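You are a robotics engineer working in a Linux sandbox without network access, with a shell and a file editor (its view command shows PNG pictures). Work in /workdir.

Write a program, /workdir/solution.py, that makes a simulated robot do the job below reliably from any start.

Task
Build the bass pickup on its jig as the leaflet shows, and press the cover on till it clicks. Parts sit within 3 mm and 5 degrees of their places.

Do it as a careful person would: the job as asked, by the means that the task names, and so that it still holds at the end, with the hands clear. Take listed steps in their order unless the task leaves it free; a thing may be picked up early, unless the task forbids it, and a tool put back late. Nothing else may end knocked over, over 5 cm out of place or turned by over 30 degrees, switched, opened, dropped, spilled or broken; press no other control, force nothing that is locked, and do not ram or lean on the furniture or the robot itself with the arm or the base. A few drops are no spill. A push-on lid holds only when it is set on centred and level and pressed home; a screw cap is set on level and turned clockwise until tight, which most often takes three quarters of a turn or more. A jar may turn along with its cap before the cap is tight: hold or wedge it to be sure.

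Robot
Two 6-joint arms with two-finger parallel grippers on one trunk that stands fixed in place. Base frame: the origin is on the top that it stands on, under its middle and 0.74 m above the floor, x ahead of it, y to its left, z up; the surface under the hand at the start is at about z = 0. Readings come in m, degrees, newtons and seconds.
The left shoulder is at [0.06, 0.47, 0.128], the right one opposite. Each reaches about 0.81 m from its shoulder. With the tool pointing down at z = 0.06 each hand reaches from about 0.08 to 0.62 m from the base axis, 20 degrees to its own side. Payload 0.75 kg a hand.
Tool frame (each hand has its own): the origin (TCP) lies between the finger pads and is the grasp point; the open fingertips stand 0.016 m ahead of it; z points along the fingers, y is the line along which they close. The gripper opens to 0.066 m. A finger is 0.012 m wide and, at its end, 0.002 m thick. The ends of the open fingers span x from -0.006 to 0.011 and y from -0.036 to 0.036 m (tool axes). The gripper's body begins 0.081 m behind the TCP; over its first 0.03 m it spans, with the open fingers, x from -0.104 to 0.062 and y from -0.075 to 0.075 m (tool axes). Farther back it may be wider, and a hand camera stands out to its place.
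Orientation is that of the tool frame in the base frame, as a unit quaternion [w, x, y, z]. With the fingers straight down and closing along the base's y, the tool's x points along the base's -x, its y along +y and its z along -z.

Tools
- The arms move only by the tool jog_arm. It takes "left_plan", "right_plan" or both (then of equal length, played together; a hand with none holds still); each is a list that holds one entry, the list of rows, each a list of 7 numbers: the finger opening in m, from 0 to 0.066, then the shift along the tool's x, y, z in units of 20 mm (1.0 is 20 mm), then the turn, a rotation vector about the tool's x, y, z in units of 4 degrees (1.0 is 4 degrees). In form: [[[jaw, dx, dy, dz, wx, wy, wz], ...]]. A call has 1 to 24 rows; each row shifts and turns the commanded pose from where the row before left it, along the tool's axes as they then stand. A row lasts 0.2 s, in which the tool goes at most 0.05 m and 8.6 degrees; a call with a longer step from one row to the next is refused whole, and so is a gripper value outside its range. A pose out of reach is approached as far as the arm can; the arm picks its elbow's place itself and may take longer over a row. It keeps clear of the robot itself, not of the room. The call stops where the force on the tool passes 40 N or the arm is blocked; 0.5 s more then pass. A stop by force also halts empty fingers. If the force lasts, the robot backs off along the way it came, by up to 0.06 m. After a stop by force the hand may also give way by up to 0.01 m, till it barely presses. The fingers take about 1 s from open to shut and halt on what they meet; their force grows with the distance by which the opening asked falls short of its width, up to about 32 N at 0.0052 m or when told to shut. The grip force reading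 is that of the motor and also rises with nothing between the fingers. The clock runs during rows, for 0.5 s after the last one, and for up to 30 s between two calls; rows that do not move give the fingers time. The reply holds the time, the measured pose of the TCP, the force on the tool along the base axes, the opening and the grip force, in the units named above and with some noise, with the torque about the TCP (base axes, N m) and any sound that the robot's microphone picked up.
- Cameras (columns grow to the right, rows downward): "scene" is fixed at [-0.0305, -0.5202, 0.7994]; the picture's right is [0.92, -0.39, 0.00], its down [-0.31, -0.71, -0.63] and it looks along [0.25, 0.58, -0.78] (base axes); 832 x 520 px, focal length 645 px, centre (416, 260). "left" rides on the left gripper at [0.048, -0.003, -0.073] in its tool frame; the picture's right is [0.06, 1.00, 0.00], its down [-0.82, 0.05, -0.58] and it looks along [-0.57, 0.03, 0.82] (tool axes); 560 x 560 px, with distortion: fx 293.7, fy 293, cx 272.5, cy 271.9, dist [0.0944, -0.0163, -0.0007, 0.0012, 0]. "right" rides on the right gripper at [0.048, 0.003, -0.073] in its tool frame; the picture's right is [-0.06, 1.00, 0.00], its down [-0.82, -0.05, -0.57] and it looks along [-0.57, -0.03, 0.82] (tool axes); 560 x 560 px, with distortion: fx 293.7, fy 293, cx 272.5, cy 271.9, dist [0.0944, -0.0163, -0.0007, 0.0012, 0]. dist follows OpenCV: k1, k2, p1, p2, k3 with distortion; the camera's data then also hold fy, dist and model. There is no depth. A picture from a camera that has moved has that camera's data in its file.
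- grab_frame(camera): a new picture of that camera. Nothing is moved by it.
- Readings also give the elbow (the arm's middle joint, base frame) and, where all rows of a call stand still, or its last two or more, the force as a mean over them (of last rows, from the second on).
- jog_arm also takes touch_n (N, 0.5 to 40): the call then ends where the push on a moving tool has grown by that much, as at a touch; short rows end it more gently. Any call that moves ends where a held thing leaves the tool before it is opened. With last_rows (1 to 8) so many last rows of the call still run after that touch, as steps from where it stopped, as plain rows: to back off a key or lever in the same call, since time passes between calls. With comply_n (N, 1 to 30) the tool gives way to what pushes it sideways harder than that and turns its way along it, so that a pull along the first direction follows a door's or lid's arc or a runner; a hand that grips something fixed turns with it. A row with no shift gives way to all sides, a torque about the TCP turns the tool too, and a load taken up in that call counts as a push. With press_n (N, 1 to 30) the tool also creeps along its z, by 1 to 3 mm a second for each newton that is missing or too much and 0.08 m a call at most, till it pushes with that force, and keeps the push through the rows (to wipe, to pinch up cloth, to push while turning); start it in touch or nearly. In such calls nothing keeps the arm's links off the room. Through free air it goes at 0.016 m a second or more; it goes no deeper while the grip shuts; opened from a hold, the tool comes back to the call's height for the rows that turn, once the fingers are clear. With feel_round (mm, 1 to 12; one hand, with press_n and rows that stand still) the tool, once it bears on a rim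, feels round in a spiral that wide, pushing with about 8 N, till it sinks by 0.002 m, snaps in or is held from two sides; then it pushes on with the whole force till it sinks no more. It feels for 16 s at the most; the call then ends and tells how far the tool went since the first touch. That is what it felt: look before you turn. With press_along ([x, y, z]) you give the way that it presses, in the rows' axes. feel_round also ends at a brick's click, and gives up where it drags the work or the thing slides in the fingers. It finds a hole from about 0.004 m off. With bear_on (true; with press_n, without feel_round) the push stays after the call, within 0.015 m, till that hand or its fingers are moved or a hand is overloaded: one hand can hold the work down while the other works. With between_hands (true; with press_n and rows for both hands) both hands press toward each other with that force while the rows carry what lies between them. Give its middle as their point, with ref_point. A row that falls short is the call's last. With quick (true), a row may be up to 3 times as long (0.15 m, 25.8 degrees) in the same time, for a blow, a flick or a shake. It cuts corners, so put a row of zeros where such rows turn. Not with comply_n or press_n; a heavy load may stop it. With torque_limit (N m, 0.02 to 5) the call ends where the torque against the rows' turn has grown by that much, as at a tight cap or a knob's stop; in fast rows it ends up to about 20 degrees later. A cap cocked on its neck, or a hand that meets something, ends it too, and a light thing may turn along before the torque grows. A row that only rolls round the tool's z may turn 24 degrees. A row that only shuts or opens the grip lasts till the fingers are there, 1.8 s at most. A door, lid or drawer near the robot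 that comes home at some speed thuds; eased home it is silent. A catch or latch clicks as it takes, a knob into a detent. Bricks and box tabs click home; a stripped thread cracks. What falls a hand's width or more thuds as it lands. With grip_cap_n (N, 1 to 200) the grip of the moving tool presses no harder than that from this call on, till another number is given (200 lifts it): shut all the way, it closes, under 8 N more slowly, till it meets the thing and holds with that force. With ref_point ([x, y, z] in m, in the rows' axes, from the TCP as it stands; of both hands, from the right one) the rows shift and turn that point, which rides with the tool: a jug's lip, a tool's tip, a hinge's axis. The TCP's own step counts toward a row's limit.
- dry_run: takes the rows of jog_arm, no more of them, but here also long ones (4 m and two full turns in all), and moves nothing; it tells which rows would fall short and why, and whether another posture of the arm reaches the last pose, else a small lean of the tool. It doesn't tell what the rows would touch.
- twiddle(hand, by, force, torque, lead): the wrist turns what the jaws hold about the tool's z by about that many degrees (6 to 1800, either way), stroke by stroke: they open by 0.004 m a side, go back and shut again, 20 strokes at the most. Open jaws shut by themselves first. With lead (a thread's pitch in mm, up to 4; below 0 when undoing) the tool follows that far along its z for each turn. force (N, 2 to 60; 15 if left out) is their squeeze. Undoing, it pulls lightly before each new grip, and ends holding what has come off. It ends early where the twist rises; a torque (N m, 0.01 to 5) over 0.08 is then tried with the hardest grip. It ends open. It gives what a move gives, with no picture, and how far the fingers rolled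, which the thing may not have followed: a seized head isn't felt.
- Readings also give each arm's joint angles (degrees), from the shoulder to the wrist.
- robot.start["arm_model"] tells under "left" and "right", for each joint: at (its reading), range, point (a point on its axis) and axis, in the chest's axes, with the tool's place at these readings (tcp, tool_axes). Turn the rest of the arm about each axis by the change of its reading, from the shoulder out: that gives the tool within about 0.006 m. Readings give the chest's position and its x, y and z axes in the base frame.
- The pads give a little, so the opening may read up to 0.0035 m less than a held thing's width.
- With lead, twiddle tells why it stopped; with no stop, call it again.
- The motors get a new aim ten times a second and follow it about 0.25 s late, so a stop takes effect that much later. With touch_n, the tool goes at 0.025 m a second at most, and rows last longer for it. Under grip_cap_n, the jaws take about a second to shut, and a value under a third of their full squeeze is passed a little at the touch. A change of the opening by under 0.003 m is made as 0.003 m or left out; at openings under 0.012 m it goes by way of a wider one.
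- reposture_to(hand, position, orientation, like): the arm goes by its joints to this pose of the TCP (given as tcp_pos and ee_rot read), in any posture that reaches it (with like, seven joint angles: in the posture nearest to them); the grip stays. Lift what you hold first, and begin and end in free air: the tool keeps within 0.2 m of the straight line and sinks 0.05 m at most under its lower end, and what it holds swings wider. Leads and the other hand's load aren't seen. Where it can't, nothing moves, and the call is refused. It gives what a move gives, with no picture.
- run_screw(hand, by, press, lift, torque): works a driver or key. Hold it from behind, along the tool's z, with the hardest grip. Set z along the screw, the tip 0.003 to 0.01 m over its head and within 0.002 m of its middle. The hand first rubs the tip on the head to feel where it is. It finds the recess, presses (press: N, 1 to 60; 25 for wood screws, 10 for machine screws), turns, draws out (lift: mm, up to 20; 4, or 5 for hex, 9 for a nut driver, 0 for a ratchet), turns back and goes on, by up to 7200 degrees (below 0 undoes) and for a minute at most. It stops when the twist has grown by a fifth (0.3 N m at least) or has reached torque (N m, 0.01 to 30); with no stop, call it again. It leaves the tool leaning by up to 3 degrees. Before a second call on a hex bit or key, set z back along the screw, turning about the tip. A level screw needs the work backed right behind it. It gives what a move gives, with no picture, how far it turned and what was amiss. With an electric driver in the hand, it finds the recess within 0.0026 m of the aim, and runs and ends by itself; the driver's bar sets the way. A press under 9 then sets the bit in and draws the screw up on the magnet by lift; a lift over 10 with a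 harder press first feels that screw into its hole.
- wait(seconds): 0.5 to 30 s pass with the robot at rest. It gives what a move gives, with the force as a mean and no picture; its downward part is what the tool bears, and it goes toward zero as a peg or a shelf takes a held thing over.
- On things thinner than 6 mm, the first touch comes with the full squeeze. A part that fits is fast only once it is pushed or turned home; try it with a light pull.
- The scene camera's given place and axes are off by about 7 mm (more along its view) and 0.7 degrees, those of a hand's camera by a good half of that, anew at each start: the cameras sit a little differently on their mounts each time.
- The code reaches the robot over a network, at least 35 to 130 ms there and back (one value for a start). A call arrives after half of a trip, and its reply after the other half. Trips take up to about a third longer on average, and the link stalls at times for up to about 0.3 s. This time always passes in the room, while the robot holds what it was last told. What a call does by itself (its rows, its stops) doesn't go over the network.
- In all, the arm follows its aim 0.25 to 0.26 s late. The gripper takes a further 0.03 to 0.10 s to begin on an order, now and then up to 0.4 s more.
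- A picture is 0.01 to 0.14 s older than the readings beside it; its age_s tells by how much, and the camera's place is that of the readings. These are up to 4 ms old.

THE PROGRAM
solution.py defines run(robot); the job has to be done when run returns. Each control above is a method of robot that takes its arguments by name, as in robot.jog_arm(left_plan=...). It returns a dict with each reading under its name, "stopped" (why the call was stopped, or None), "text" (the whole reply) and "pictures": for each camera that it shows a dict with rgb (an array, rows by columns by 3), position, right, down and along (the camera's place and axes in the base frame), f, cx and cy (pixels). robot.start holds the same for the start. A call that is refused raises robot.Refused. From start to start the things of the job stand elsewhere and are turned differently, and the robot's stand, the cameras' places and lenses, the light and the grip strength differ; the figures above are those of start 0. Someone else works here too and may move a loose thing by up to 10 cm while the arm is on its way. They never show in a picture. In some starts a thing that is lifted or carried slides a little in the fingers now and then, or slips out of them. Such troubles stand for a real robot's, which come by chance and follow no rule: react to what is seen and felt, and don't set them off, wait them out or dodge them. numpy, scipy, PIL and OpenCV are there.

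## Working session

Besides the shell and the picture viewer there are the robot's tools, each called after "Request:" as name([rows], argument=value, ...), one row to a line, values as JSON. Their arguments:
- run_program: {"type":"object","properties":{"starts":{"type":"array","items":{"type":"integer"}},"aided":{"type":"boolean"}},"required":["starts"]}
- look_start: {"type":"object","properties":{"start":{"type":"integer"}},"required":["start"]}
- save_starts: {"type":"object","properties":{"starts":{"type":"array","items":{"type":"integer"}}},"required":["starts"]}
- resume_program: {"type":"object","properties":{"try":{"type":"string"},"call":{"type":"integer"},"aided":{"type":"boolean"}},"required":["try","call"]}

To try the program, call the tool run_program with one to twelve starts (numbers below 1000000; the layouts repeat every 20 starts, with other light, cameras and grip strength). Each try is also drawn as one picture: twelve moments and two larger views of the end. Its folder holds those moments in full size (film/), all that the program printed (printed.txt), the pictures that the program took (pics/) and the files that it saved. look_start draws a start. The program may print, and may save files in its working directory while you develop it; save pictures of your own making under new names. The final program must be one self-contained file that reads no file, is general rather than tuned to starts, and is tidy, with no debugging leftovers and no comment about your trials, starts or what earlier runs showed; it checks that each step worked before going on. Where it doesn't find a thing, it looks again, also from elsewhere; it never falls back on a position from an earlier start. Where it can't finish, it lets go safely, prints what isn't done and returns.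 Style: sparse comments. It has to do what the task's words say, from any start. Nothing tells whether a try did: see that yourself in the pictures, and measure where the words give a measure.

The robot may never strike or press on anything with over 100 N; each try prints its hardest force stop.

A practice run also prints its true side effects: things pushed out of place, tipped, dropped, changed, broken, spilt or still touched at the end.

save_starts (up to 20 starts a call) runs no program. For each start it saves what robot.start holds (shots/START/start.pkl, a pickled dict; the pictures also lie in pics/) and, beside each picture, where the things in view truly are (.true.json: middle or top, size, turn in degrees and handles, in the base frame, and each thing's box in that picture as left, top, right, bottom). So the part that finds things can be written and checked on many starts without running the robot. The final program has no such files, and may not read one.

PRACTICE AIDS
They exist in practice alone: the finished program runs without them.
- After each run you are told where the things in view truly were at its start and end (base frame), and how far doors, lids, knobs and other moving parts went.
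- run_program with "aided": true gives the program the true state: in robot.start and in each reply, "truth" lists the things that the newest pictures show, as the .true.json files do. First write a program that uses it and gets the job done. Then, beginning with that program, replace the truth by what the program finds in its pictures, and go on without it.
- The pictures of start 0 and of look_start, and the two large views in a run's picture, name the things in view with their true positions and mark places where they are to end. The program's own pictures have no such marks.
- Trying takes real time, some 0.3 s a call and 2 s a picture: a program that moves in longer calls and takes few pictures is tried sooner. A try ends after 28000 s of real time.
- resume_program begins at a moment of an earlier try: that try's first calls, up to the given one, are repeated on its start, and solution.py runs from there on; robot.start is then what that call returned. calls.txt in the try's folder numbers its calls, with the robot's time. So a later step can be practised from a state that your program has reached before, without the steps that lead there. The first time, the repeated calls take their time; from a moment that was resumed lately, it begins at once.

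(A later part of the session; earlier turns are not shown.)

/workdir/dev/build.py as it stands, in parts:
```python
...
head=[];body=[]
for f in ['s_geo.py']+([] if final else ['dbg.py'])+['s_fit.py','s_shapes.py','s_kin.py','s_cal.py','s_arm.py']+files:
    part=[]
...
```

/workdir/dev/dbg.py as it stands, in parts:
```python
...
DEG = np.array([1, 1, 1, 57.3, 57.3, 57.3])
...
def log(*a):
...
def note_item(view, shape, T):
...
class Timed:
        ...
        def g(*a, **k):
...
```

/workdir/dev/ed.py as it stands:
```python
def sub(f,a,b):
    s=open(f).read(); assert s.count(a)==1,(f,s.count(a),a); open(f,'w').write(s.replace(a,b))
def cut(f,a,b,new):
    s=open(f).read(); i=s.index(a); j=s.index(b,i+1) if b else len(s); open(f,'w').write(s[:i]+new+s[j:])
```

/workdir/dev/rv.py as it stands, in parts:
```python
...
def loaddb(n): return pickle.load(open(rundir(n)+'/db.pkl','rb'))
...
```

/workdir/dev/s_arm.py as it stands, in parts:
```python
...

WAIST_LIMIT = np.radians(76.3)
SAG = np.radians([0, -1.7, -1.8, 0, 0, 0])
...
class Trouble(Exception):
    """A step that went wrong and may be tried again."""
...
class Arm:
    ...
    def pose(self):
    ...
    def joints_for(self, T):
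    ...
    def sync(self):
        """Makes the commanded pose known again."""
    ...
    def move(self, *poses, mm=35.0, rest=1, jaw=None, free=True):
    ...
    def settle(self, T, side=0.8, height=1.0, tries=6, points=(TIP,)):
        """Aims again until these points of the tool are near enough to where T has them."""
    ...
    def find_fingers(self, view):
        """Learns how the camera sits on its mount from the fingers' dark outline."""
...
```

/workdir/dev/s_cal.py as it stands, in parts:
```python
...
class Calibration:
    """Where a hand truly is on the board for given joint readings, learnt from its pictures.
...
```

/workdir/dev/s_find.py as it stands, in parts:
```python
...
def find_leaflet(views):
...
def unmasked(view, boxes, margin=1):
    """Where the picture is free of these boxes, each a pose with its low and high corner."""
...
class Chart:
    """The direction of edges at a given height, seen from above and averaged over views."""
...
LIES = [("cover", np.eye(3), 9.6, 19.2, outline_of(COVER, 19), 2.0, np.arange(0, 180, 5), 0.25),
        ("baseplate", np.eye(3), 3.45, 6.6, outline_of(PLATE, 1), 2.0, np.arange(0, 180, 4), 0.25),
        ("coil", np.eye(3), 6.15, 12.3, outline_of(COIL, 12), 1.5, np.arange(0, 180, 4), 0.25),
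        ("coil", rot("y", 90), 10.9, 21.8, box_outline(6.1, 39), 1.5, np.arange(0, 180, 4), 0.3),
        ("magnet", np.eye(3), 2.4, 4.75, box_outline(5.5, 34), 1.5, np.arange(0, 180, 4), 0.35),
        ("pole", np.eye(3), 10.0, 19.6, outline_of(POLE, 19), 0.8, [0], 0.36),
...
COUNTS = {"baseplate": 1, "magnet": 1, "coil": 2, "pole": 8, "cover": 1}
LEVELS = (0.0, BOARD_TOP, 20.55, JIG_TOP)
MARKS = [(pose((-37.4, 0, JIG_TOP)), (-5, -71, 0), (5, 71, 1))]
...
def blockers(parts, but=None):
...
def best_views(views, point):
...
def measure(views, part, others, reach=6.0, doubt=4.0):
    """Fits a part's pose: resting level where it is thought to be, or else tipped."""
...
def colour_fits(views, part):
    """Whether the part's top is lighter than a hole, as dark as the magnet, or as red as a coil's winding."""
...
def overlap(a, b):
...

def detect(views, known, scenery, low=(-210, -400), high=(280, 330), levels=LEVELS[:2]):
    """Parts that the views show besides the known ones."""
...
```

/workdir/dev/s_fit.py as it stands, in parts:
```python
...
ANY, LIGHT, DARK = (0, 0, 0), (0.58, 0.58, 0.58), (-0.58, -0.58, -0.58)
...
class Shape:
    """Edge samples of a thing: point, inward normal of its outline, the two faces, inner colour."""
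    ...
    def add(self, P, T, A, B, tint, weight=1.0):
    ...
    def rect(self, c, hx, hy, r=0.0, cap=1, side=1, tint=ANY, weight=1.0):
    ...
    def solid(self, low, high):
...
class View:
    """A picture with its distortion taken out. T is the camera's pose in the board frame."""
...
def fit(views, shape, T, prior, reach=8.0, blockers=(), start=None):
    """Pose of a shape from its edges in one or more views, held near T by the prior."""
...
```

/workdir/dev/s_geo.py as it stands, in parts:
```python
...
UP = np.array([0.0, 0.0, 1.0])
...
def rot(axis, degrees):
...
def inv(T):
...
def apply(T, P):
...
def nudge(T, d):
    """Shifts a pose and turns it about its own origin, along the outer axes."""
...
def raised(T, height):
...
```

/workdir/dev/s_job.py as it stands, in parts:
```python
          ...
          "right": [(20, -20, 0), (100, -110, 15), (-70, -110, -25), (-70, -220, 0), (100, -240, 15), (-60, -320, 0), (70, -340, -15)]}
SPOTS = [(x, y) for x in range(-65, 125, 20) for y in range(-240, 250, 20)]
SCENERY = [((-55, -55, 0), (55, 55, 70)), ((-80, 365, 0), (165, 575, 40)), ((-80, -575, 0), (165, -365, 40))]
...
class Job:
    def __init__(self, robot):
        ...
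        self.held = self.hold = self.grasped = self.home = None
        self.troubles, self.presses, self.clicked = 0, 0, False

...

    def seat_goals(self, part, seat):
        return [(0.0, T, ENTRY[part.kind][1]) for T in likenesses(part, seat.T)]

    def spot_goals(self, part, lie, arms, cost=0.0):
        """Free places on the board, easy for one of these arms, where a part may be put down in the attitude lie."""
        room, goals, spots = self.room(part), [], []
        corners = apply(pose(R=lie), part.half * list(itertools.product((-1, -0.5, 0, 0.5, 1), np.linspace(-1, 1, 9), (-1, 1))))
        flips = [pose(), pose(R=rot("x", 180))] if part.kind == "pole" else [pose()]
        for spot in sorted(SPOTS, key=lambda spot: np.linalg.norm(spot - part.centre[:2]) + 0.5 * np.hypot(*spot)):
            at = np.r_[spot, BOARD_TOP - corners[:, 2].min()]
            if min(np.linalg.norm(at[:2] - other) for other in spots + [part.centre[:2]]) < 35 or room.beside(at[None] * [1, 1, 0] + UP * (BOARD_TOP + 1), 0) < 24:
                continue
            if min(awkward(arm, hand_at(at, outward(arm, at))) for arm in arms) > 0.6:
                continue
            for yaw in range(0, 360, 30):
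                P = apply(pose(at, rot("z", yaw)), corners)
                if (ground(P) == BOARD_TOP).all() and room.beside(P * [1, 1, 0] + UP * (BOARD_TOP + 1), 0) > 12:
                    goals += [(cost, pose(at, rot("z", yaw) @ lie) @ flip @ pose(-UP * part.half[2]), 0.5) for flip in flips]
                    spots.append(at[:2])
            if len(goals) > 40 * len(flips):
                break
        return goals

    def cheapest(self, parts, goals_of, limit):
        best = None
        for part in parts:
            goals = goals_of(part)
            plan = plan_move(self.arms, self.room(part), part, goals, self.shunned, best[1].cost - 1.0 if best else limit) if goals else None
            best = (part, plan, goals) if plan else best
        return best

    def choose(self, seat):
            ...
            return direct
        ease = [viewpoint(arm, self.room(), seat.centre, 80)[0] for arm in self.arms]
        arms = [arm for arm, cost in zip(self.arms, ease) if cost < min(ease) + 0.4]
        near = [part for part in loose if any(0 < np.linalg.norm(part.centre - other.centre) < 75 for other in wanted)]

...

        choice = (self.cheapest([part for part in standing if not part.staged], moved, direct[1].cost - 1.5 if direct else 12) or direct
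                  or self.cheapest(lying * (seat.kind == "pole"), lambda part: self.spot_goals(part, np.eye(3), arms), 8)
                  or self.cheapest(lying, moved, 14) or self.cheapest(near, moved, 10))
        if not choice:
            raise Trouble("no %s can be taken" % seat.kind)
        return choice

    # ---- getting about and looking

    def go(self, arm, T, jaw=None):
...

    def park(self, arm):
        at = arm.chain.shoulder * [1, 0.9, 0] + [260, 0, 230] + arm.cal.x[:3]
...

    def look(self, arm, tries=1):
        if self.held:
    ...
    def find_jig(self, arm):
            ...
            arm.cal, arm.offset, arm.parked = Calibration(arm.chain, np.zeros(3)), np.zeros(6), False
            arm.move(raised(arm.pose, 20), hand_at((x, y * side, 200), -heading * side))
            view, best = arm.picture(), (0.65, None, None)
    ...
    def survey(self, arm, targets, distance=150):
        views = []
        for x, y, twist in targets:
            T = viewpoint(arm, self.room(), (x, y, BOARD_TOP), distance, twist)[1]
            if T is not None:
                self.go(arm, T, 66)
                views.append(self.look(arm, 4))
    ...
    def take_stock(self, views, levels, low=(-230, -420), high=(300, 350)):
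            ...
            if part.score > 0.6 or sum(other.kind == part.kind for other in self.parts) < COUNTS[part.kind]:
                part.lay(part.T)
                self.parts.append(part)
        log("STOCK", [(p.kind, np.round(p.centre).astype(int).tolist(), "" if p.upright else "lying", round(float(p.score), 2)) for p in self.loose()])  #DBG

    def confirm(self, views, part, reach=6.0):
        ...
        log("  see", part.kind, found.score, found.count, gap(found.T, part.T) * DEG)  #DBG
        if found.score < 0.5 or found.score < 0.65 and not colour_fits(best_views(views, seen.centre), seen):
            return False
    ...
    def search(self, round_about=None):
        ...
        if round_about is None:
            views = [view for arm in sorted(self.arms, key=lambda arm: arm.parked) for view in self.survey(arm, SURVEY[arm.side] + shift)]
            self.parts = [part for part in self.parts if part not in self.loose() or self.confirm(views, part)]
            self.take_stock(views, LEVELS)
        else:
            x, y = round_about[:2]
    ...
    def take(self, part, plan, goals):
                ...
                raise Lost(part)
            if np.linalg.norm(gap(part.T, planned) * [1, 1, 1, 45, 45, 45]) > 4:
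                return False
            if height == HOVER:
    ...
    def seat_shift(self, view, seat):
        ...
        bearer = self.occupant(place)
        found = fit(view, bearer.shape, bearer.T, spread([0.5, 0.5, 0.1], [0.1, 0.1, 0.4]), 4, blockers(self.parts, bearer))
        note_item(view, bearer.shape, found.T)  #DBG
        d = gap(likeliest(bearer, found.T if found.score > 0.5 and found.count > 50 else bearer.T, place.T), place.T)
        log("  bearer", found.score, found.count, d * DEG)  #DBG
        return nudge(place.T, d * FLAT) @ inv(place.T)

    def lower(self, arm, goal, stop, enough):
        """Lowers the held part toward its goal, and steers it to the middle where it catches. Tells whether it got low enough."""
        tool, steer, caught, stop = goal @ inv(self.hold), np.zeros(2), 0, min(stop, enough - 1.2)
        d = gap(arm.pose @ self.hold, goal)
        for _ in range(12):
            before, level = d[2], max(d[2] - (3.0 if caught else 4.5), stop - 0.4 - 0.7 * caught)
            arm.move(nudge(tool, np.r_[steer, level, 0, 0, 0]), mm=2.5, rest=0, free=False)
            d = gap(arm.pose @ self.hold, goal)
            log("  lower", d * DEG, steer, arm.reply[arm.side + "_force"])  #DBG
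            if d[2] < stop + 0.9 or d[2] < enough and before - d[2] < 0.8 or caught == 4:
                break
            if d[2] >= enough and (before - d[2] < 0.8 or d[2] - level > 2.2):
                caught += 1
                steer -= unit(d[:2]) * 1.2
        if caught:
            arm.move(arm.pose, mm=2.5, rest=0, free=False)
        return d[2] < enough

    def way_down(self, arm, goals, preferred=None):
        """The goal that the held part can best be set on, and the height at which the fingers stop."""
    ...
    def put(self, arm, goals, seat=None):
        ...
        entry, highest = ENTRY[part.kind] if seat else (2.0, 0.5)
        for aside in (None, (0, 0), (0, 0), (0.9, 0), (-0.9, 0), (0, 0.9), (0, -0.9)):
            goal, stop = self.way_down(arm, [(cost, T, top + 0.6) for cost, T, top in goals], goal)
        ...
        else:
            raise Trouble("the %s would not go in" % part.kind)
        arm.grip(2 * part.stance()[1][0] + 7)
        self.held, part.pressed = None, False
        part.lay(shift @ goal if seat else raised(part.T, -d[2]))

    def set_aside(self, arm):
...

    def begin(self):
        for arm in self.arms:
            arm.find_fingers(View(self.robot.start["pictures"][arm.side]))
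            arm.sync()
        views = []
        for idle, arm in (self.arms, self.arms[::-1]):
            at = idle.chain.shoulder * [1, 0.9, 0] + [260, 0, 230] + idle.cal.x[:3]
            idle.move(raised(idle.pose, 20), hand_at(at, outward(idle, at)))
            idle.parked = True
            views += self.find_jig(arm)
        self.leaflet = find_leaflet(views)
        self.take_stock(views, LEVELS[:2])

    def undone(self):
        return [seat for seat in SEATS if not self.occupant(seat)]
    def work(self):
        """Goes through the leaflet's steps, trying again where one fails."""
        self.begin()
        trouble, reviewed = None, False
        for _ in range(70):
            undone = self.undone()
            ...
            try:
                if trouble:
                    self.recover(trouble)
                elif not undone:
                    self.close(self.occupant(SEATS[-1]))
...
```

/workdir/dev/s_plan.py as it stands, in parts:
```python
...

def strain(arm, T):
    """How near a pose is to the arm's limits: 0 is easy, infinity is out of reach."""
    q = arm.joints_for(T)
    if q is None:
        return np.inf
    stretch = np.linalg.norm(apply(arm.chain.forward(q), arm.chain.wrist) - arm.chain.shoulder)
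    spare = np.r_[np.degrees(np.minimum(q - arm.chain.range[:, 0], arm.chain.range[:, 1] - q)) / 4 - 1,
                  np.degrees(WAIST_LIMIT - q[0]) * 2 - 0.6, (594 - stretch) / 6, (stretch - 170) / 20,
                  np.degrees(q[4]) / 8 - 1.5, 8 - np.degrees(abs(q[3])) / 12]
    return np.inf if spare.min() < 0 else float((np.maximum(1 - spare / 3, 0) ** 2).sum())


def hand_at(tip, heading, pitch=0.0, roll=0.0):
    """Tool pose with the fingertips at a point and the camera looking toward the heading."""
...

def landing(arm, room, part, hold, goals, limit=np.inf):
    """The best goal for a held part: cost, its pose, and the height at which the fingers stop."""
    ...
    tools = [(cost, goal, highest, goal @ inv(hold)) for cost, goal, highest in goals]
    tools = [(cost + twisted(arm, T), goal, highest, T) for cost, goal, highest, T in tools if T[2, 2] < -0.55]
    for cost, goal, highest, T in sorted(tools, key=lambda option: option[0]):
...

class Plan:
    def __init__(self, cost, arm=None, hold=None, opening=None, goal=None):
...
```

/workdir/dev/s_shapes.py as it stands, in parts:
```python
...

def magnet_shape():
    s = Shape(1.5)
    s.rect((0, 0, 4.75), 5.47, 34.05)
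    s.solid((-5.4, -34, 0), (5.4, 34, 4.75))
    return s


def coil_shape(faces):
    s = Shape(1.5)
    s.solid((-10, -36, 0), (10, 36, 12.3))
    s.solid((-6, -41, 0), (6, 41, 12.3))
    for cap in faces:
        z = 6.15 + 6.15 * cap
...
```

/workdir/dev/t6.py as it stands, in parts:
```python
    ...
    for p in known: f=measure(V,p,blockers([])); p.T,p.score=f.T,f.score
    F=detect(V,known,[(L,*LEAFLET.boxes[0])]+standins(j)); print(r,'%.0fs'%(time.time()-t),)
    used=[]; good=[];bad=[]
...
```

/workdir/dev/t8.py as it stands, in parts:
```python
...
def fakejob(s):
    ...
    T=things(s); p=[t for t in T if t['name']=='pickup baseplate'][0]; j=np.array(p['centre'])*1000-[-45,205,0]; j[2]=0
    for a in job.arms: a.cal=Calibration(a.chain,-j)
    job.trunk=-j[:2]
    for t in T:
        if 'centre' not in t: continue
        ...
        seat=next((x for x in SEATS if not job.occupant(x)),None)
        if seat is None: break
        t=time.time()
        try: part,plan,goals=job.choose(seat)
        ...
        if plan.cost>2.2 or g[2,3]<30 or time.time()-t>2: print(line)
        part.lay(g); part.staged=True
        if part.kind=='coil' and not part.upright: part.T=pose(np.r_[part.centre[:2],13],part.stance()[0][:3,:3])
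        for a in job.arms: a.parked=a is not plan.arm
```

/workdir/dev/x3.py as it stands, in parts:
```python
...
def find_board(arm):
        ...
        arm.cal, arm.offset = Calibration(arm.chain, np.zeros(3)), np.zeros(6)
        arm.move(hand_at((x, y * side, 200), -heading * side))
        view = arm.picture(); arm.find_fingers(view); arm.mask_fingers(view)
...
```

View /workdir/dev/a.png

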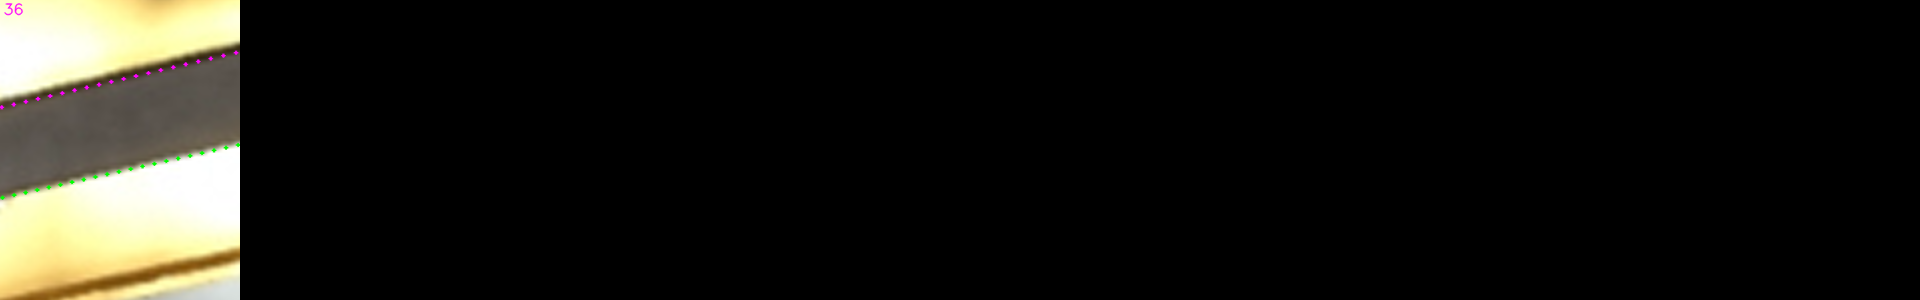

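```bash
cd /workdir/dev; python - <<'E'
from ed import *
sub('s_shapes.py','''    s.rect((0, 0, 4.75), 5.47, 34.05)
''','''    s.rect((0, 0, 4.75), 5.47, 34.05)
    s.rect((0, 0, 0), 5.47, 34.05, cap=-1, tint=DARK)
''')
sub('s_arm.py','np.radians(76.3)','np.radians(76.6)')
cut('s_plan.py','def strain(','def hand_at','''def strain(arm, T):
    """How near a pose is to the arm's limits: 0 is easy, over 15 leaves no margin, infinity is out of reach."""
    q = arm.joints_for(T)
    if q is None:
        return np.inf
    stretch = np.linalg.norm(apply(arm.chain.forward(q), arm.chain.wrist) - arm.chain.shoulder)
    spare = np.r_[np.degrees(np.minimum(q - arm.chain.range[:, 0], arm.chain.range[:, 1] - q)) / 3 - 1.6,
                  np.degrees(WAIST_LIMIT - q[0]) * 2 - 2, (594 - stretch) / 6, (stretch - 170) / 20,
                  np.degrees(q[4]) / 8 - 1.5, 8 - np.degrees(abs(q[3])) / 12]
    return np.inf if spare.min() < -1.3 else float((np.maximum(1 - spare / 3, 0) ** 2).sum() + 15 * (spare.min() < 0))


''')
cut('s_job.py','    def seat_goals','    def cheapest','''    def seat_goals(self, part, seat):
        """The ways to set a part on a seat; a little tipped will do where the arm can't manage it level."""
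        tips = (0,) if part.kind == "pole" else (0, -2.5, 2.5)
        return [(14.0 * bool(tip), T @ pose(R=rot("y", tip)), ENTRY[part.kind][1]) for T in likenesses(part, seat.T) for tip in tips]

    def spot_goals(self, part, lie, arms, cost=0.0):
        """Free places on the board, easy for one of these arms, where a part may be put down in the attitude lie."""
        room, places = self.room(part), []
        corners = apply(pose(R=lie), part.half * list(itertools.product((-1, -0.5, 0, 0.5, 1), np.linspace(-1, 1, 9), (-1, 1))))
        relaid = part.kind == "pole" and abs(lie[2, 2]) < 0.7
        for spot in sorted(SPOTS, key=lambda spot: np.linalg.norm(spot - part.centre[:2]) + 0.5 * np.hypot(*spot)):
            at = np.r_[spot, BOARD_TOP - corners[:, 2].min()]
            if any(np.linalg.norm(at - other)< 35 for other in [T[:3, 3] for _, T in places] + [part.centre]):
                continue
            if room.beside(np.r_[spot, BOARD_TOP + 1][None], 0) < 24 or min(awkward(arm, hand_at(at, outward(arm, at))) for arm in arms) > 0.6:
                continue
            for yaw in range(0, 360, 30):
                P, T = apply(pose(at, rot("z", yaw)), corners), pose(at, rot("z", yaw) @ lie)
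                if (ground(P) == BOARD_TOP).all() and room.beside(P * [1, 1, 0] + UP * (BOARD_TOP + 1), 0) > 12:
                    extra = erecting(self.arms, room, T) if relaid else 0.0
                    places += [(cost + extra, T)] * (extra < 2.5)
            if len(places) > 40:
                break
        if part.kind != "pole":
            return [(cost, T @ pose(-UP * part.half[2]), 0.5) for cost, T in places]
        # A pole that is let go leaning by less than 20 degrees rocks upright
        leans = (0,) if relaid or part.upright else (0, -9, 9, -15, 15)
        return [(cost + (lean / 11) ** 2, T @ pose(UP * abs(lean) / 20, rot("x", flip + lean)) @ pose(-UP * part.half[2]), 0.5)
                for cost, T in places for flip in (0, 180) for lean in leans]

''')
sub('s_job.py','other)< 35','other) < 35')
sub('s_plan.py','''def landing(''','''def erecting(arms, room, middle):
    """Cost of gripping a lying pole with the hand leaning so far along it that it can be stood up."""
    heading = np.degrees(np.arctan2(middle[1, 2], middle[0, 2]))
    tools = [hand_at(middle[:3, 3] - UP, heading + back, pitch) for back in (0, 180) for pitch in (-38, 33)]
    return min([awkward(arm, T) + twisted(arm, T) for T in tools if room.clearance(T, 22) > 4 for arm in arms], default=np.inf)


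def landing(''')
cut('s_job.py','''        choice = (self.cheapest([part''','''    # ---- getting about''','''        choice = (self.cheapest([part for part in standing if not part.staged], moved, direct[1].cost - 1.5 if direct else 12) or direct
                  or self.cheapest(lying * (seat.kind == "pole"), lambda part: self.spot_goals(part, np.eye(3), arms), 9)
                  or self.cheapest(lying, moved, 14) or self.cheapest(near, moved, 10)
                  or self.cheapest(standing, lambda part: self.seat_goals(part, seat), 40))
        if not choice:
            raise Lost(min(wanted, key=self.parts.index))
        return choice

''')
cut('s_job.py','    def park(self','    def look(self','''    def parking(self, arm):
        at = arm.chain.shoulder * [1, 0.9, 0] + [260, 0, 230] + arm.cal.x[:3]
        return hand_at(at, outward(arm, at))

    def park(self, arm):
        self.go(arm, self.parking(arm))
        arm.parked = True

''')
sub('s_job.py','arm.move(raised(arm.pose, 20), hand_at((x, y * side, 200), -heading * side))','arm.move(hand_at((x, y * side, 200), -heading * side))')
cut('s_job.py','    def begin(self','    def undone','''    def begin(self):
        """Finds the board with each hand in turn and takes stock of the parts."""
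        left, right = self.arms
        for arm in self.arms:
            arm.sync()
        left.move(self.parking(left))
        left.parked = True
        views = self.find_jig(right)
        self.park(right)
        views += self.find_jig(left)
        self.leaflet = find_leaflet(views)
        self.take_stock(views, LEVELS[:2])

''')
sub('s_job.py','''        self.begin()
        trouble, reviewed = None, False
''','''        for arm in self.arms:
            arm.find_fingers(View(self.robot.start["pictures"][arm.side]))
        trouble, reviewed = None, False
''')
sub('s_job.py','''                if trouble:
                    self.recover(trouble)
''','''                if not self.begun:
                    self.begin()
                elif trouble:
                    self.recover(trouble)
''')
sub('s_job.py','''        self.take_stock(views, LEVELS[:2])
''','''        self.take_stock(views, LEVELS[:2])
        self.begun = True
''')
sub('s_job.py','self.troubles, self.presses, self.clicked = 0, 0, False','self.troubles, self.presses, self.begun, self.clicked = 0, 0, False, False')
cut('s_job.py','    def lower(self','    def way_down','''    def lower(self, arm, goal, stop, enough):
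        """Lowers the held part toward its goal, and hops on where it catches. Tells whether it got low enough."""
        tool, steer, hop, hops = goal @ inv(self.hold), np.zeros(2), [], 0
        d, stop = gap(arm.pose @ self.hold, goal), min(stop, enough - 1.0)
        while hops < 6:
            before, level = d[2], stop - 0.6 if d[2] < stop + 5 else d[2] - 4.2
            arm.move(*hop, nudge(tool, np.r_[steer, level, 0, 0, 0]), mm=3.5 if hop else 2.5, rest=0, free=False)
            d, hop = gap(arm.pose @ self.hold, goal), []
            log("  lower", d * DEG, steer, arm.reply[arm.side + "_force"])  #DBG
            if d[2] < stop + 0.9 or d[2] < enough and before - d[2] < 0.8:
                break
            if d[2] >= enough and (before - d[2] < 0.8 or d[2] - level > 2.0):
                steer, hops = steer - 0.35 * d[:2], hops + 1
                hop = [nudge(tool, np.r_[steer, d[2] + 2.2, 0, 0, 0])]
        return d[2] < enough

''')
cut('s_job.py','        for aside in (None, (0, 0)','        else:\n            raise Trouble("the %s would not go in"','''        ends = [(0, y * (part.half[1] - 4), 0) for y in (-1, 1)] if part.upright and seat else [(0, 0, 0)]
        for attempt, yaw in enumerate((0, 0, 0, 0.4, -0.4, 0.8, -0.8)):
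            goal, stop = self.way_down(arm, [(cost, T, top + 0.6) for cost, T, top in goals], goal)
            if goal is None:
                raise Trouble("the %s can't be set down as it is held" % part.kind)
            self.go(arm, raised(shift @ goal @ inv(self.hold), entry + (4.5 if attempt else 16)))
            view = self.watch(arm)
            if not attempt:
                continue
            shift = self.seat_shift(view, seat) if seat else shift
            aim = nudge(shift @ goal, np.r_[0, 0, 0, 0, 0, np.radians(yaw)])
            arm.settle(raised(aim @ inv(self.hold), entry + 2), 0.8 if seat else 2.0, 2.0, 4, apply(self.hold, ends))
            enough = min(max(stop + 1.5, highest), entry - 1.6) if seat else stop + 1.5
            down = self.lower(arm, aim, stop, enough)
            self.watch(arm)
            d = apply(arm.pose @ self.hold, ends) - apply(aim, ends)
            log("  before release", down, gap(arm.pose @ self.hold, aim) * DEG, d[:, 2])  #DBG
            if d[:, 2].max() < enough + 0.8 * down and (np.hypot(*d.mean(0)[:2]) < 2.5 or not seat):
                break
            arm.move(raised(arm.pose, max(entry + 3 - d[:, 2].min(), 2)), mm=4, rest=0, free=False)
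''')
sub('s_job.py','''        part.lay(shift @ goal if seat else raised(part.T, -d[2]))
''','''        part.lay(shift @ goal if seat else raised(part.T, -d[0, 2]))
        if part.kind == "pole" and part.upright and not seat:
            part.T = pose(part.T[:3, 3] * [1, 1, 0] + UP * ground(part.T[:3, 3]))
''')
cut('s_job.py','        found = fit(view, bearer.shape, bearer.T, spread([0.5','        log("  bearer"','''        found = fit(view, bearer.shape, bearer.T, spread([0.4, 0.4, 0.1], [0.1, 0.1, 0.15]), 4, blockers(self.parts, bearer))
        note_item(view, bearer.shape, found.T)  #DBG
        d = gap(likeliest(bearer, found.T if found.score > 0.5 and found.count > 50 else bearer.T, place.T), place.T)
        if found.score > 0.7 and found.count > 120:
            bearer.T = nudge(place.T, d * FLAT)
''')
sub('s_job.py','''            if np.linalg.norm(gap(part.T, planned) * [1, 1, 1, 45, 45, 45]) > 4:
''','''            if np.linalg.norm(gap(part.T, planned) * [1, 1, 1, 45, 45, 45]) > (10 if part.shape is LYING_POLE else 4):
''')
sub('s_job.py','if found.score < 0.5 or found.score < 0.65 and not','if found.score < (0.4 if part.shape is LYING_POLE else 0.5) or found.score < 0.65 and not')
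# survey and search
sub('s_job.py','''SPOTS = [''','''OUTSKIRTS = [(205, 270, 0), (-150, 170, 0), (20, 360, 0), (170, 40, 0)]
SPOTS = [''')
sub('s_job.py','''            views = [view for arm in sorted(self.arms, key=lambda arm: arm.parked) for view in self.survey(arm, SURVEY[arm.side] + shift)]
''','''            views = []
            for arm in sorted(self.arms, key=lambda arm: arm.parked):
                outskirts = np.array(OUTSKIRTS) * [1, np.sign(arm.chain.shoulder[1]), 1]
                views += self.survey(arm, np.vstack([SURVEY[arm.side], outskirts]) + shift)
''')
sub('s_job.py','self.take_stock(views, LEVELS)\n','self.take_stock(views, LEVELS, (-280, -480), (340, 450))\n')
sub('s_job.py','''                part.lay(part.T)
                self.parts.append(part)
''','''                part.lay(part.T)
                self.parts = [other for other in self.parts if other.kind != "pole" or not overlap(other, part)] + [part]
''')
cut('s_find.py','def detect(','','''def detect(views, known, scenery, low, high, levels):
    """Parts that the views show besides the known ones."""
    found = []
    for kind, R, middle, top, outline, step, yaws, least in LIES:
        if kind != "pole" and sum(part.score > 0.7 for part in known + found if part.kind == kind) >= COUNTS[kind]:
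            continue
        doubtful = [part for part in found if part.kind == kind and part.score < 0.65]
        masks = [unmasked(view, scenery + MARKS + [part.box for part in known + found if part not in doubtful]) for view in views]
        peaks = []
        for level in levels:
            T, half, _ = next(surface for surface in SURFACES if surface[0][2, 3] == level)
            corners = np.maximum(low, T[:2, 3] - half - 50), np.minimum(high, T[:2, 3] + half + 50)
            if (corners[1] - corners[0]).min() < 20:
                continue
            chart = Chart(views, masks, *corners, level + top, step)
            allowed = (ground(chart.P) == level).astype(np.uint8)
            for hole in RACK_HOLES if level == BOARD_TOP and kind == "pole" else ():
                cv2.circle(allowed, np.round((hole - chart.low) / step).astype(int)[::-1].tolist(), 2, 1, -1)
            allowed = cv2.dilate(allowed, np.ones((5, 5), np.uint8))
            peaks += [(*peak, level) for peak in chart.peaks(outline, yaws, allowed, least, 9 if kind == "pole" else 25)]
        for _, at, yaw, level in sorted(peaks, key=lambda peak: -peak[0])[:24 if kind == "pole" else 6]:
            part = Part(kind, pose(np.r_[at[:2], level + middle], rot("z", yaw) @ R) @ pose(-UP * Part.SIZES[kind][2]))
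            sure = [other for other in known + found if other not in doubtful]
            if any(overlap(part, other) for other in sure):
                continue
            fitted = measure(views, part, blockers(sure))
            part.T, part.score = fitted.T, fitted.score
            part.match = _  #DBG
            rivals = [other for other in known + found if overlap(part, other) or other in doubtful and overlap(other, part)]
            beaten = all(other in doubtful and other.score < part.score for other in rivals)
            if part.score > 0.5 and beaten and colour_fits(best_views(views, part.centre), part):
                found = [other for other in found if other not in rivals] + [part]
    return found
''')
sub('t6.py',"standins(j)); print","standins(j),(-210,-400),(280,330),LEVELS[:2]); print")
E
cat > t15.py <<'E'
from rv import *
from s_job import *
d=loaddb('23_64'); V=[view(d,i) for i in range(1,14) if i!=8]
L=find_leaflet(V); known=[Part(k,pose(RESTS[k])) for k in RESTS]
for p in known: f=measure(V,p,blockers([])); p.T,p.score=f.T,f.score; print(p.kind,f.score)
trunk=pose((-251,-5,0))
for p in detect(V,known,[(L,*LEAFLET.boxes[0])]+[(trunk,*b) for b in SCENERY],(-230,-420),(300,350),LEVELS[:2]): print(p.kind,p.upright,p.centre,round(p.score,2),round(p.match,2))
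d=loaddb('23_62')
for i,n in enumerate(d['views']):
    for k,T in n['items']:
        if k=='MAGNET':
            v=view(d,i); f=fit(v,MAGNET,T,spread(.5,1),4,[(BOARD,pose()),(PLATE,SEATS[0].T)]); print(i,round(n['t']),round(f.score,2),f.count,gap(f.T,T)*DEG)
E
python t15.py
```

```text
baseplate 0.8029485403236328
magnet 0.7915967156201423
cover True [  89.39 -253.18   23.11] 0.91 0.78
coil False [163.    87.3   11.15] 0.68 0.77
pole True [ -95.68 -249.37    9.99] 0.77 0.88
pole True [ -73.71 -121.42   22.89] 0.66 0.82
pole True [-129.62 -133.44   10.17] 0.69 0.79
pole True [-125.84 -156.57    9.98] 0.79 0.75
pole True [-22.74 121.17  23.1 ] 0.7 0.74
pole True [  -3.04 -207.19   23.06] 0.67 0.73
pole True [205.59 248.1    9.78] 0.68 0.69
pole True [  33.27 -181.86   23.05] 0.63 0.66
pole True [-72.1 -56.5  23.2] 0.74 0.63
10 41 0.78 127 [ 0.02 -0.18  0.02 -0.06  0.04 -0.06]
12 46 0.79 149 [-0.18 -0.02  0.18 -0.4   0.43 -0.31]
13 48 0.66 156 [ 0.42 -0.26  0.22 -0.11 -2.17  0.13]
21 93 0.74 104 [-0.   -0.01 -0.02 -0.15  0.03 -0.01]
22 96 0.78 104 [ 0.03  0.07  0.26  0.66 -0.11 -0.07]
23 99 0.82 77 [-0.   -0.44  0.17  1.16 -0.05  0.09]
24 105 0.9 77 [ 0.03 -0.29 -0.35 -0.29 -0.01 -0.01]
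25 106 0.89 77 [ 0.02 -0.28 -0.3  -0.19 -0.01  0.02]
26 114 0.87 77 [ 0.04 -0.28 -0.37 -0.39 -0.01 -0.03]
27 117 0.92 78 [ 0.01 -0.49 -0.12  0.75  0.08  0.07]
28 128 0.94 70 [ 0.   -0.04 -0.08 -0.09  0.03 -0.  ]
29 130 0.93 78 [ 0.01 -0.49 -0.13  0.72  0.08  0.06]
30 142 0.93 69 [ 0.01 -0.03 -0.03 -0.01 -0.   -0.01]
31 145 0.94 78 [ 0.01 -0.52 -0.12  0.77  0.05  0.07]
32 154 0.85 64 [ 0.02 -0.06 -0.16 -0.23  0.03 -0.06]
33 157 0.93 70 [ 0.03 -0.26 -0.36 -0.4  -0.06 -0.02]
34 161 0.87 64 [ 0.   -0.05 -0.12 -0.19  0.08 -0.02]
35 169 0.82 101 [0.15 1.16 0.67 0.15 0.54 0.14]
36 174 0.64 149 [-0.68 -0.07  1.42 -0.17 -3.6   0.2 ]
60 297 0.75 26 [-0.08  0.19 -0.11 -0.09  0.11  0.27]
60 297 0.5 82 [-0.12 -0.6  -0.18  0.08  0.01  0.43]
60 297 0.38 57 [ 0.1  -0.23 -0.04  0.32  0.03 -1.01]
60 297 0.52 104 [ 0.    0.14 -0.04  0.14 -0.1   0.08]
60 297 0.32 56 [-0.25  0.16 -0.12  0.1  -0.03 -0.39]
61 299 0.52 70 [ 0.57  0.13  0.06 -0.05  0.07  0.23]
61 299 0.23 88 [-0.61  0.13 -0.06 -0.31 -0.18  3.04]
62 301 0.45 78 [ 0.07  0.22 -0.18 -0.05 -0.04 -0.  ]
62 301 0.5 104 [-0.54  0.23 -0.29 -0.08  0.52  0.21]
63 303 0.68 50 [ 0.24 -0.12  0.    0.06  0.08  0.06]
63 303 0.46 149 [-0.23  0.18  0.18  0.23 -0.43 -0.  ]
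63 303 0.5 104 [-0.34 -0.13 -0.08 -0.04 -0.11 -0.09]
63 303 0.33 55 [-0.    0.06 -0.02 -0.03 -0.01  0.1 ]
64 305 0.86 50 [-0.04  0.   -0.04 -0.02 -0.05  0.03]
64 305 0.44 140 [-0.08 -0.05 -0.12  0.1  -0.22 -0.07]
64 305 0.26 41 [-0.17 -0.41 -0.04  0.12 -0.03  0.04]
64 305 0.52 104 [ 0.26 -0.05  0.   -0.07  0.32 -0.02]
64 305 0.26 57 [-0.25  0.14 -0.07  0.   -0.06 -0.27]
```

```bash
cd /workdir/dev; python - <<'E'
from ed import *
cut('s_shapes.py','def magnet_shape','def coil_shape','''def magnet_shape():
    """The magnet's outline alone, as its top hardly stands out from its sides."""
    s = Shape(1.5)
    s.rect((0, 0, 4.75), 5.47, 34.05, tint=DARK)
    for row in s.rows:
        row[:, 6:9] = row[:, 9:12] = 0.16 * UP - row[:, 9:12]
    s.rect((0, 0, 0), 5.47, 34.05, cap=-1, tint=DARK)
    s.solid((-5.4, -34, 0), (5.4, 34, 4.75))
    return s


''')
E
sed -i '1,6{/^for p in detect/d}' t15.py; sed -i 's/^for p in detect.*$//; s/if k==.MAGNET.:/if k=="MAGNET" and i<40:/' t15.py; python t15.py; (python t6.py 15_23 15_24 15_33 15_36 2>&1 | cut -c1-260)
```

```text
baseplate 0.8029485403236328
magnet 0.7496534893813235
10 41 0.71 83 [ 0.01 -0.28  0.01  0.18 -0.14  0.07]
12 46 0.72 97 [-0.22 -0.22  0.14  0.01 -0.12 -0.22]
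13 48 0.6 104 [ 0.52 -0.31  0.34  0.28 -1.46 -0.22]
21 93 0.48 104 [ 0.04  0.05  0.3   0.22 -0.1  -0.04]
22 96 0.71 104 [ 0.07 -0.23  0.51  1.73 -0.24 -0.03]
23 99 0.78 70 [-0.02 -0.37  0.29  1.18 -0.12  0.14]
24 105 0.77 70 [-0.   -0.42 -0.07  0.64  0.02  0.07]
25 106 0.69 70 [-0.02 -0.37  0.08  0.86 -0.03  0.15]
26 114 0.49 72 [ 0.07 -0.41 -0.11  0.56  0.09  0.06]
27 117 0.66 72 [ 0.02 -0.42 -0.03  0.75  0.01  0.14]
28 128 0.46 64 [ 0.01 -0.02  0.12  0.27  0.02  0.1 ]
29 130 0.67 72 [ 0.02 -0.43 -0.08  0.67  0.02  0.11]
30 142 0.41 63 [ 0.12 -0.04  0.01  0.15  0.09 -0.01]
31 145 0.64 70 [-0.01  0.59  0.28 -0.56  0.09 -0.03]
32 154 0.46 63 [-0.03  0.05  0.3   0.48 -0.1   0.01]
33 157 0.69 70 [-0.02 -0.35  0.05  0.76 -0.07  0.15]
34 161 0.54 64 [-0.03 -0.01  0.39  0.68 -0.13  0.11]
35 169 0.66 104 [ 0.21 -0.08  0.99  0.08  0.62  0.3 ]
36 174 0.87 68 [-0.25 -0.21  0.56 -0.45 -0.04  0.09]
15_23 28s
  ok pol_ 0.93/0.86[1.26 1.25 1.2 ] e0.8 | pol_ 0.92/0.83[1.53 1.53 1.48] e1.0
  false 
  missed []
15_24 32s
  ok coi_ 0.76/0.71 e1.0 | pol 0.74/0.72[0.97 0.92 0.88] e0.6 | pol 0.70/0.73[0.99 0.95 0.9 ] e0.4
  false 
  missed []
15_33 26s
  ok pol 0.55/0.62[1.03 0.99 0.9 ] e0.7
  false 
  missed []
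15_36 28s
  ok pol_ 0.91/0.54[1.26 1.18 1.08] e1.0
  false 
  missed []
```

```bash
cd /workdir/dev; python - <<'E'
from ed import *
sub('t8.py',"    for a in job.arms: a.cal=Calibration(a.chain,-j)\n","""    for a in job.arms:
        a.cal=Calibration(a.chain,-j); a.cal.x[3]=np.radians(float(__import__('os').environ.get('W',0)))
""")
sub('t8.py',"part.lay(g); part.staged=True","""part.lay(g); part.staged=True
        if part.kind=='pole' and part.upright and g[2,3]<34 and abs(g[1,3])+abs(g[0,3])>45: part.T=pose(np.r_[part.centre[:2],13])""")
E
(W=-2.5 python t8.py 9 13 4 2 3 > o1.txt 2>&1 &  W=-2.5 python t8.py 6 7 10 15 16 18 > o2.txt 2>&1; wait); cut -c1-125 o1.txt o2.txt
```

```text
== 9 [151. -45.] 13
  basep  [-45 205]    l cost 23.1 key [270.  -28.    8.   11.    2.8] open 57 -> [ 0  0 31] stop 4.2 23.2s
  magne  [ 31 205]    l cost 0.0 key [270.    0.    0.    0.    3.6] open 23 -> [ 75 240  13] stop 0.0 12.3s
   FAIL the magnet is not where it should be [array([ 75. , 240. ,  15.4])] 17.1s
== 13 [151.   5.] 12
  basep  [-45 205]    l cost 3.9 key [270.  -21.    4.    0.    2.8] open 57 -> [ 115 -120   13] stop 0.5 5.0s
  basep  [ 115 -120]  l cost 6.2 key [270.  -21.    8.    0.    2.8] open 57 -> [ 0  0 31] stop 4.2 10.9s
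  magne  [ 31 205]    l cost 0.1 key [270.    0.    0.    0.    3.6] open 23 -> [ 95 160  13] stop 0.0 4.9s
   FAIL the magnet is not where it should be [array([ 95. , 160. ,  15.4])] 14.9s
== 4 [251.   5.] 13
  coil   [232 263]    l cost 5.8 key [270. -28.  -8.   0.   6.] open 34 -> [-12   0  38] stop 0.0 5.6s
  coil  _[162  87]    l cost 1.5 key [90. -7. -4.  0.  6.] open 24 -> [80 63 24] stop 0.0 0.5s
== 2 [251.   5.] 13
  pole  _[  94 -291]  r cost 5.5 key [270.  -33.    0.    4.    6.7] open 22 -> [  56 -241   14] stop 0.0 5.5s
== 3 [251.   5.] 13
  pole  _[ -27 -290]  r cost 5.9 key [270.  -38.    0.    0.    6.7] open 22 -> [  56 -179   14] stop 0.0 16.9s
  pole  _[-101 -144]  r cost 8.9 key [90.  26.   0.  -7.   6.7] open 22 -> [ 76 -42  14] stop 0.4 9.9s
== 6 [251. -95.] 12
  coil   [103 215]    l cost 2.6 key [270.  -14.    0.    0.    3.2] open 34 -> [12  0 38] stop 4.3 1.2s
  pole  _[ 151 -251]  r cost 8.1 key [ 90.  -33.    0.    7.    6.7] open 22 -> [  53 -239   33] stop 0.0 7.2s
Traceback (most recent call last):
  File "/workdir/dev/t8.py", line 34, in <module>
    try: part,plan,goals=job.choose(seat)
                         ~~~~~~~~~~^^^^^^
  File "/workdir/dev/s_job.py", line 121, in choose
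    raise Lost(min(wanted, key=self.parts.index))
               ~~~^^^^^^^^^^^^^^^^^^^^^^^^^^^^^^
ValueError: min() iterable argument is empty
```

```bash
cd /workdir/dev; cat > t16.py <<'E'
from rv import *
from t8 import fakejob
import glob,os
for f in sorted(glob.glob('/workdir/runs/0[12]*/db.pkl')):
    s=int(f.split('start')[1].split('/')[0]); 
    try: d=pickle.load(open(f,'rb'))
    except Exception as e: continue
    job,j=fakejob(s%20); out=[]
    for a in job.arms:
        e=[]
        for n in d['views']:
            if n['side']==a.side and n['T'] is not None and n['q'][0]>0.9:
                T=n['T']@inv(n['mount']); T=pose(T[:3,3]+j,T[:3,:3]); q=a.chain.solve(T,n['q'])
                if q is not None: e.append(np.degrees(q-n['q']))
        out.append(np.round(np.median(e,0),1) if e else None)
    print(f[14:26],*out)
E
python t16.py; python - <<'E'
from ed import *
sub('s_shapes.py','s.rect((0, 0, 4.75), 5.47, 34.05, tint=DARK)','s.rect((0, 0, 4.75), 5.47, 34.05)')
E
python t15.py
```

```text
010_start0/d [ 1.1 -0.3  0.4 -1.2 -1.5 -1. ] None
011_start0/d [ 1.   0.  -0.  -1.2 -1.4 -1.1] None
012_start9/d [ 45.8 -47.1  51.5  -3.   -5.4  42.4] None
013_start9/d [ 48.4 -44.3  44.7  -2.3  -1.7  45. ] None
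014_start9/d [-1.4  0.5 -0.7  1.4  3.  -2.1] [ 3.   1.5 -1.2 -8.1  0.3  2.1]
015_start22/ [ 1.6 -0.8  1.2 -0.  -3.5  2.3] [-0.1  0.3 -0.4  0.   0.5  0.3]
015_start23/ [ 0.5 -0.5  0.5  0.2 -1.4 -2. ] [ 2.4  0.6 -1.  -4.1 -1.5  2.7]
015_start24/ [-0.3  0.2 -0.4  0.4  0.6 -2.7] [ 0.8  0.3 -0.7 -2.2  0.1  4.9]
015_start25/ None None
015_start26/ [-0.6 -0.2  0.1  1.7  0.4 -1.6] [ 0.8  0.6 -1.1 -2.3  0.9 -1.9]
015_start27/ [-0.6 -0.9  0.3  2.  -0.4 -1.8] [-0.4 -0.9  0.2  2.2 -1.3  2.7]
015_start30/ None None
015_start33/ [-0.3 -0.5  0.4  2.2 -0.9  1.5] [-0.3  0.2 -0.7  0.1  1.2 -3.9]
015_start34/ None None
015_start36/ [-0.3 -0.9  0.5  1.8 -1.1  1.2] [ 0.6 -0.6  0.4  0.6 -1.7  1.3]
016_start0/d [ 1.   0.1 -0.1 -1.2 -1.4 -1. ] [-0.1 -0.8  0.7  1.2 -1.   4.6]
017_start0/d [ 1.1  0.1 -0.  -1.3 -1.5 -1. ] [  4.7  14.8 -16.7   2.    0.2   9.4]
018_start0/d [ 1.   0.   0.  -1.2 -1.5 -1. ] [-0.1 -0.6  0.4  1.2 -0.8  4.6]
019_start40/ [ 1.   0.   0.1 -1.2 -1.6 -1.1] [-0.2 -0.5  0.3  1.2 -0.7  4.6]
019_start42/ [ 1.1 -0.6  1.6 -0.  -3.6  2.1] [-0.2  0.3 -0.6  0.   0.6  0.2]
021_start0/d None None
022_start0/d None None
023_start62/ [ 1.1 -0.6  1.6 -0.  -3.5  2. ] [-0.2  0.2 -0.4  0.1  0.6  0.2]
023_start64/ [-0.3  0.2 -0.4  0.4  0.7 -2.6] [ 0.8  0.4 -0.9 -2.2  0.3  5. ]
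023_start65/ None None
023_start69/ [-1.7  0.4 -0.4  1.8  3.4 -2.6] [ 2.9  1.4 -1.2 -8.2  0.3  2.1]
baseplate 0.8029485403236328
magnet 0.7697826452787929
10 41 0.71 83 [ 0.01 -0.28  0.    0.18 -0.13  0.07]
12 46 0.72 97 [-0.22 -0.22  0.14  0.01 -0.12 -0.22]
13 48 0.66 104 [ 0.53 -0.31  0.32  0.28 -1.37 -0.23]
21 93 0.74 104 [-0.   -0.01 -0.02 -0.15  0.03 -0.01]
22 96 0.77 97 [ 0.03  0.07  0.26  0.66 -0.11 -0.07]
23 99 0.81 70 [ 0.   -0.4   0.09  0.88 -0.05  0.08]
24 105 0.97 70 [ 0.01 -0.43 -0.17  0.49  0.05  0.03]
25 106 0.96 70 [ 0.01 -0.41 -0.15  0.52  0.07  0.05]
26 114 0.93 71 [ 0.03 -0.44 -0.26  0.3   0.09  0.  ]
27 117 0.95 71 [ 0.02 -0.44 -0.16  0.55  0.03  0.06]
28 128 0.93 63 [ 0.   -0.01 -0.08 -0.15  0.07 -0.  ]
29 130 0.97 71 [ 0.01 -0.45 -0.16  0.53  0.04  0.04]
30 142 0.92 62 [ 0.01  0.02 -0.   -0.04  0.02 -0.02]
31 145 0.95 70 [-0.02  0.59  0.24 -0.62  0.1  -0.03]
32 154 0.85 61 [ 0.02  0.03 -0.14 -0.37  0.03 -0.07]
33 157 0.96 70 [ 0.01 -0.39 -0.18  0.37  0.01  0.04]
34 161 0.87 64 [ 0.   -0.05 -0.12 -0.19  0.08 -0.02]
35 169 0.82 101 [0.15 1.16 0.67 0.15 0.54 0.14]
36 174 0.81 89 [-0.32 -0.09  0.76 -0.51 -0.06  0.06]
```

```bash
cd /workdir/dev; python - <<'E'
from ed import *
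sub('s_plan.py','if T[2, 2] < -0.55]','if T[2, 2] < -0.5]')
sub('s_plan.py','''class Plan:''','''def seating(arm, room, part, goals):
    """What it costs an arm to set a part on one of the goals, if it can grip it as it likes."""
    best, tried = 20.0, set()
    for base, T, key in grasps(part):
        if base < best - 0.3 and key not in tried:
            tried.add(key)
            best = min(best, base + landing(arm, room, part, inv(T) @ part.T, goals, best - base)[0])
    return best


class Plan:''')
cut('s_job.py','        ease = [viewpoint','        near = [','''        model = Part(seat.kind, seat.T)
        costs = [seating(arm, self.room(), model, self.seat_goals(model, seat)) for arm in self.arms]
        arms = [arm for arm, cost in zip(self.arms, costs) if cost < min(costs) + 1]
''')
sub('s_job.py','moved, direct[1].cost - 1.5 if direct else 12) or direct','moved, direct[1].cost - 1 - min(costs) if direct else 14) or direct')
sub('t8.py',"        if seat is None: break\n","        if seat is None or all(p.kind!=seat.kind for p in job.loose()): break\n")
E
(W=-1.8 python t8.py 9 13 7 10 5 8 11 > o1.txt 2>&1 &  W=-1.8 python t8.py 15 16 18 12 14 17 19 1 > o2.txt 2>&1; wait); cut -c1-125 o1.txt o2.txt
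```

```text
== 9 [151. -45.] 13
  basep  [-45 205]    l cost 7.2 key [270.  -28.    8.   11.    2.8] open 57 -> [ 0  0 31] stop 4.2 15.2s
  magne  [ 31 205]    l cost 0.1 key [270.    0.    0.    0.    3.6] open 23 -> [75  0 13] stop 0.0 17.7s
  magne  [75  0]      r cost 8.8 key [90.  28.   0.  11.   2.8] open 23 -> [ 0  0 33] stop 0.0 21.4s
  coil   [131  -3]    r cost 0.2 key [270.   0.   0.   0.   6.] open 34 -> [  95 -120   13] stop 0.0 19.2s
  coil   [  95 -120]  r cost 3.8 key [270. -21.  -8.   0.   6.] open 34 -> [-12   0  38] stop 0.0 3.6s
  coil   [ 60 116]    l cost 0.6 key [90.  0.  0.  0.  6.] open 34 -> [75 80 13] stop 0.0 7.7s
  coil   [75 80]      r cost 3.6 key [270.  -14.   -4.    0.    3.2] open 34 -> [12  0 38] stop 4.3 4.1s
  pole   [ -68 -131]  r cost 2.4 key [-18.   0.   0.   9.] open 22 -> [12 10 33] stop 7.5 0.9s
  pole   [-106 -199]  r cost 3.0 key [-27.   0.   0.   9.] open 22 -> [-12 -28  33] stop 8.8 0.8s
  pole   [-136 -192]  r cost 4.3 key [-36.   0.   0.   9.] open 22 -> [-12 -10  33] stop 8.8 2.3s
  pole   [-146 -150]  r cost 5.8 key [-45.   0.   0.   9.] open 22 -> [-12  10  33] stop 8.8 1.9s
Traceback (most recent call last):
  File "/workdir/dev/t8.py", line 34, in <module>
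    try: part,plan,goals=job.choose(seat)
                         ~~~~~~~~~~^^^^^^
  File "/workdir/dev/s_job.py", line 119, in choose
    or self.cheapest(lying, moved, 14) or self.cheapest(near, moved, 10)
       ~~~~~~~~~~~~~^^^^^^^^^^^^^^^^^^
  File "/workdir/dev/s_job.py", line 96, in cheapest
    goals = goals_of(part)
  File "/workdir/dev/s_job.py", line 115, in moved
    return self.spot_goals(part, part.lie, arms)
           ~~~~~~~~~~~~~~~^^^^^^^^^^^^^^^^^^^^^^
  File "/workdir/dev/s_job.py", line 83, in spot_goals
    places += [(cost + extra, T)] * (extra < 2.5)
              ~~~~~~~~~~~~~~~~~~~~^~~~~~~~~~~~~~~
TypeError: can't multiply sequence by non-int of type 'numpy.bool'
== 15 [201. -45.] 13
  pole   [-127 -122]  r cost 2.8 key [-27.   0.   0.   9.] open 22 -> [-12 -10  33] stop 8.8 1.3s
  pole  _[ -56 -293]  r cost 8.6 key [270.   26.    0.    7.    6.7] open 22 -> [  32 -100   33] stop 0.4 7.0s
== 16 [251.   5.] 13
Traceback (most recent call last):
  File "/workdir/dev/t8.py", line 34, in <module>
    try: part,plan,goals=job.choose(seat)
                         ~~~~~~~~~~^^^^^^
  File "/workdir/dev/s_job.py", line 119, in choose
    or self.cheapest(lying, moved, 14) or self.cheapest(near, moved, 10)
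       ~~~~~~~~~~~~~^^^^^^^^^^^^^^^^^^
  File "/workdir/dev/s_job.py", line 96, in cheapest
    goals = goals_of(part)
  File "/workdir/dev/s_job.py", line 115, in moved
    return self.spot_goals(part, part.lie, arms)
           ~~~~~~~~~~~~~~~^^^^^^^^^^^^^^^^^^^^^^
  File "/workdir/dev/s_job.py", line 83, in spot_goals
    places += [(cost + extra, T)] * (extra < 2.5)
              ~~~~~~~~~~~~~~~~~~~~^~~~~~~~~~~~~~~
TypeError: can't multiply sequence by non-int of type 'numpy.bool'
```

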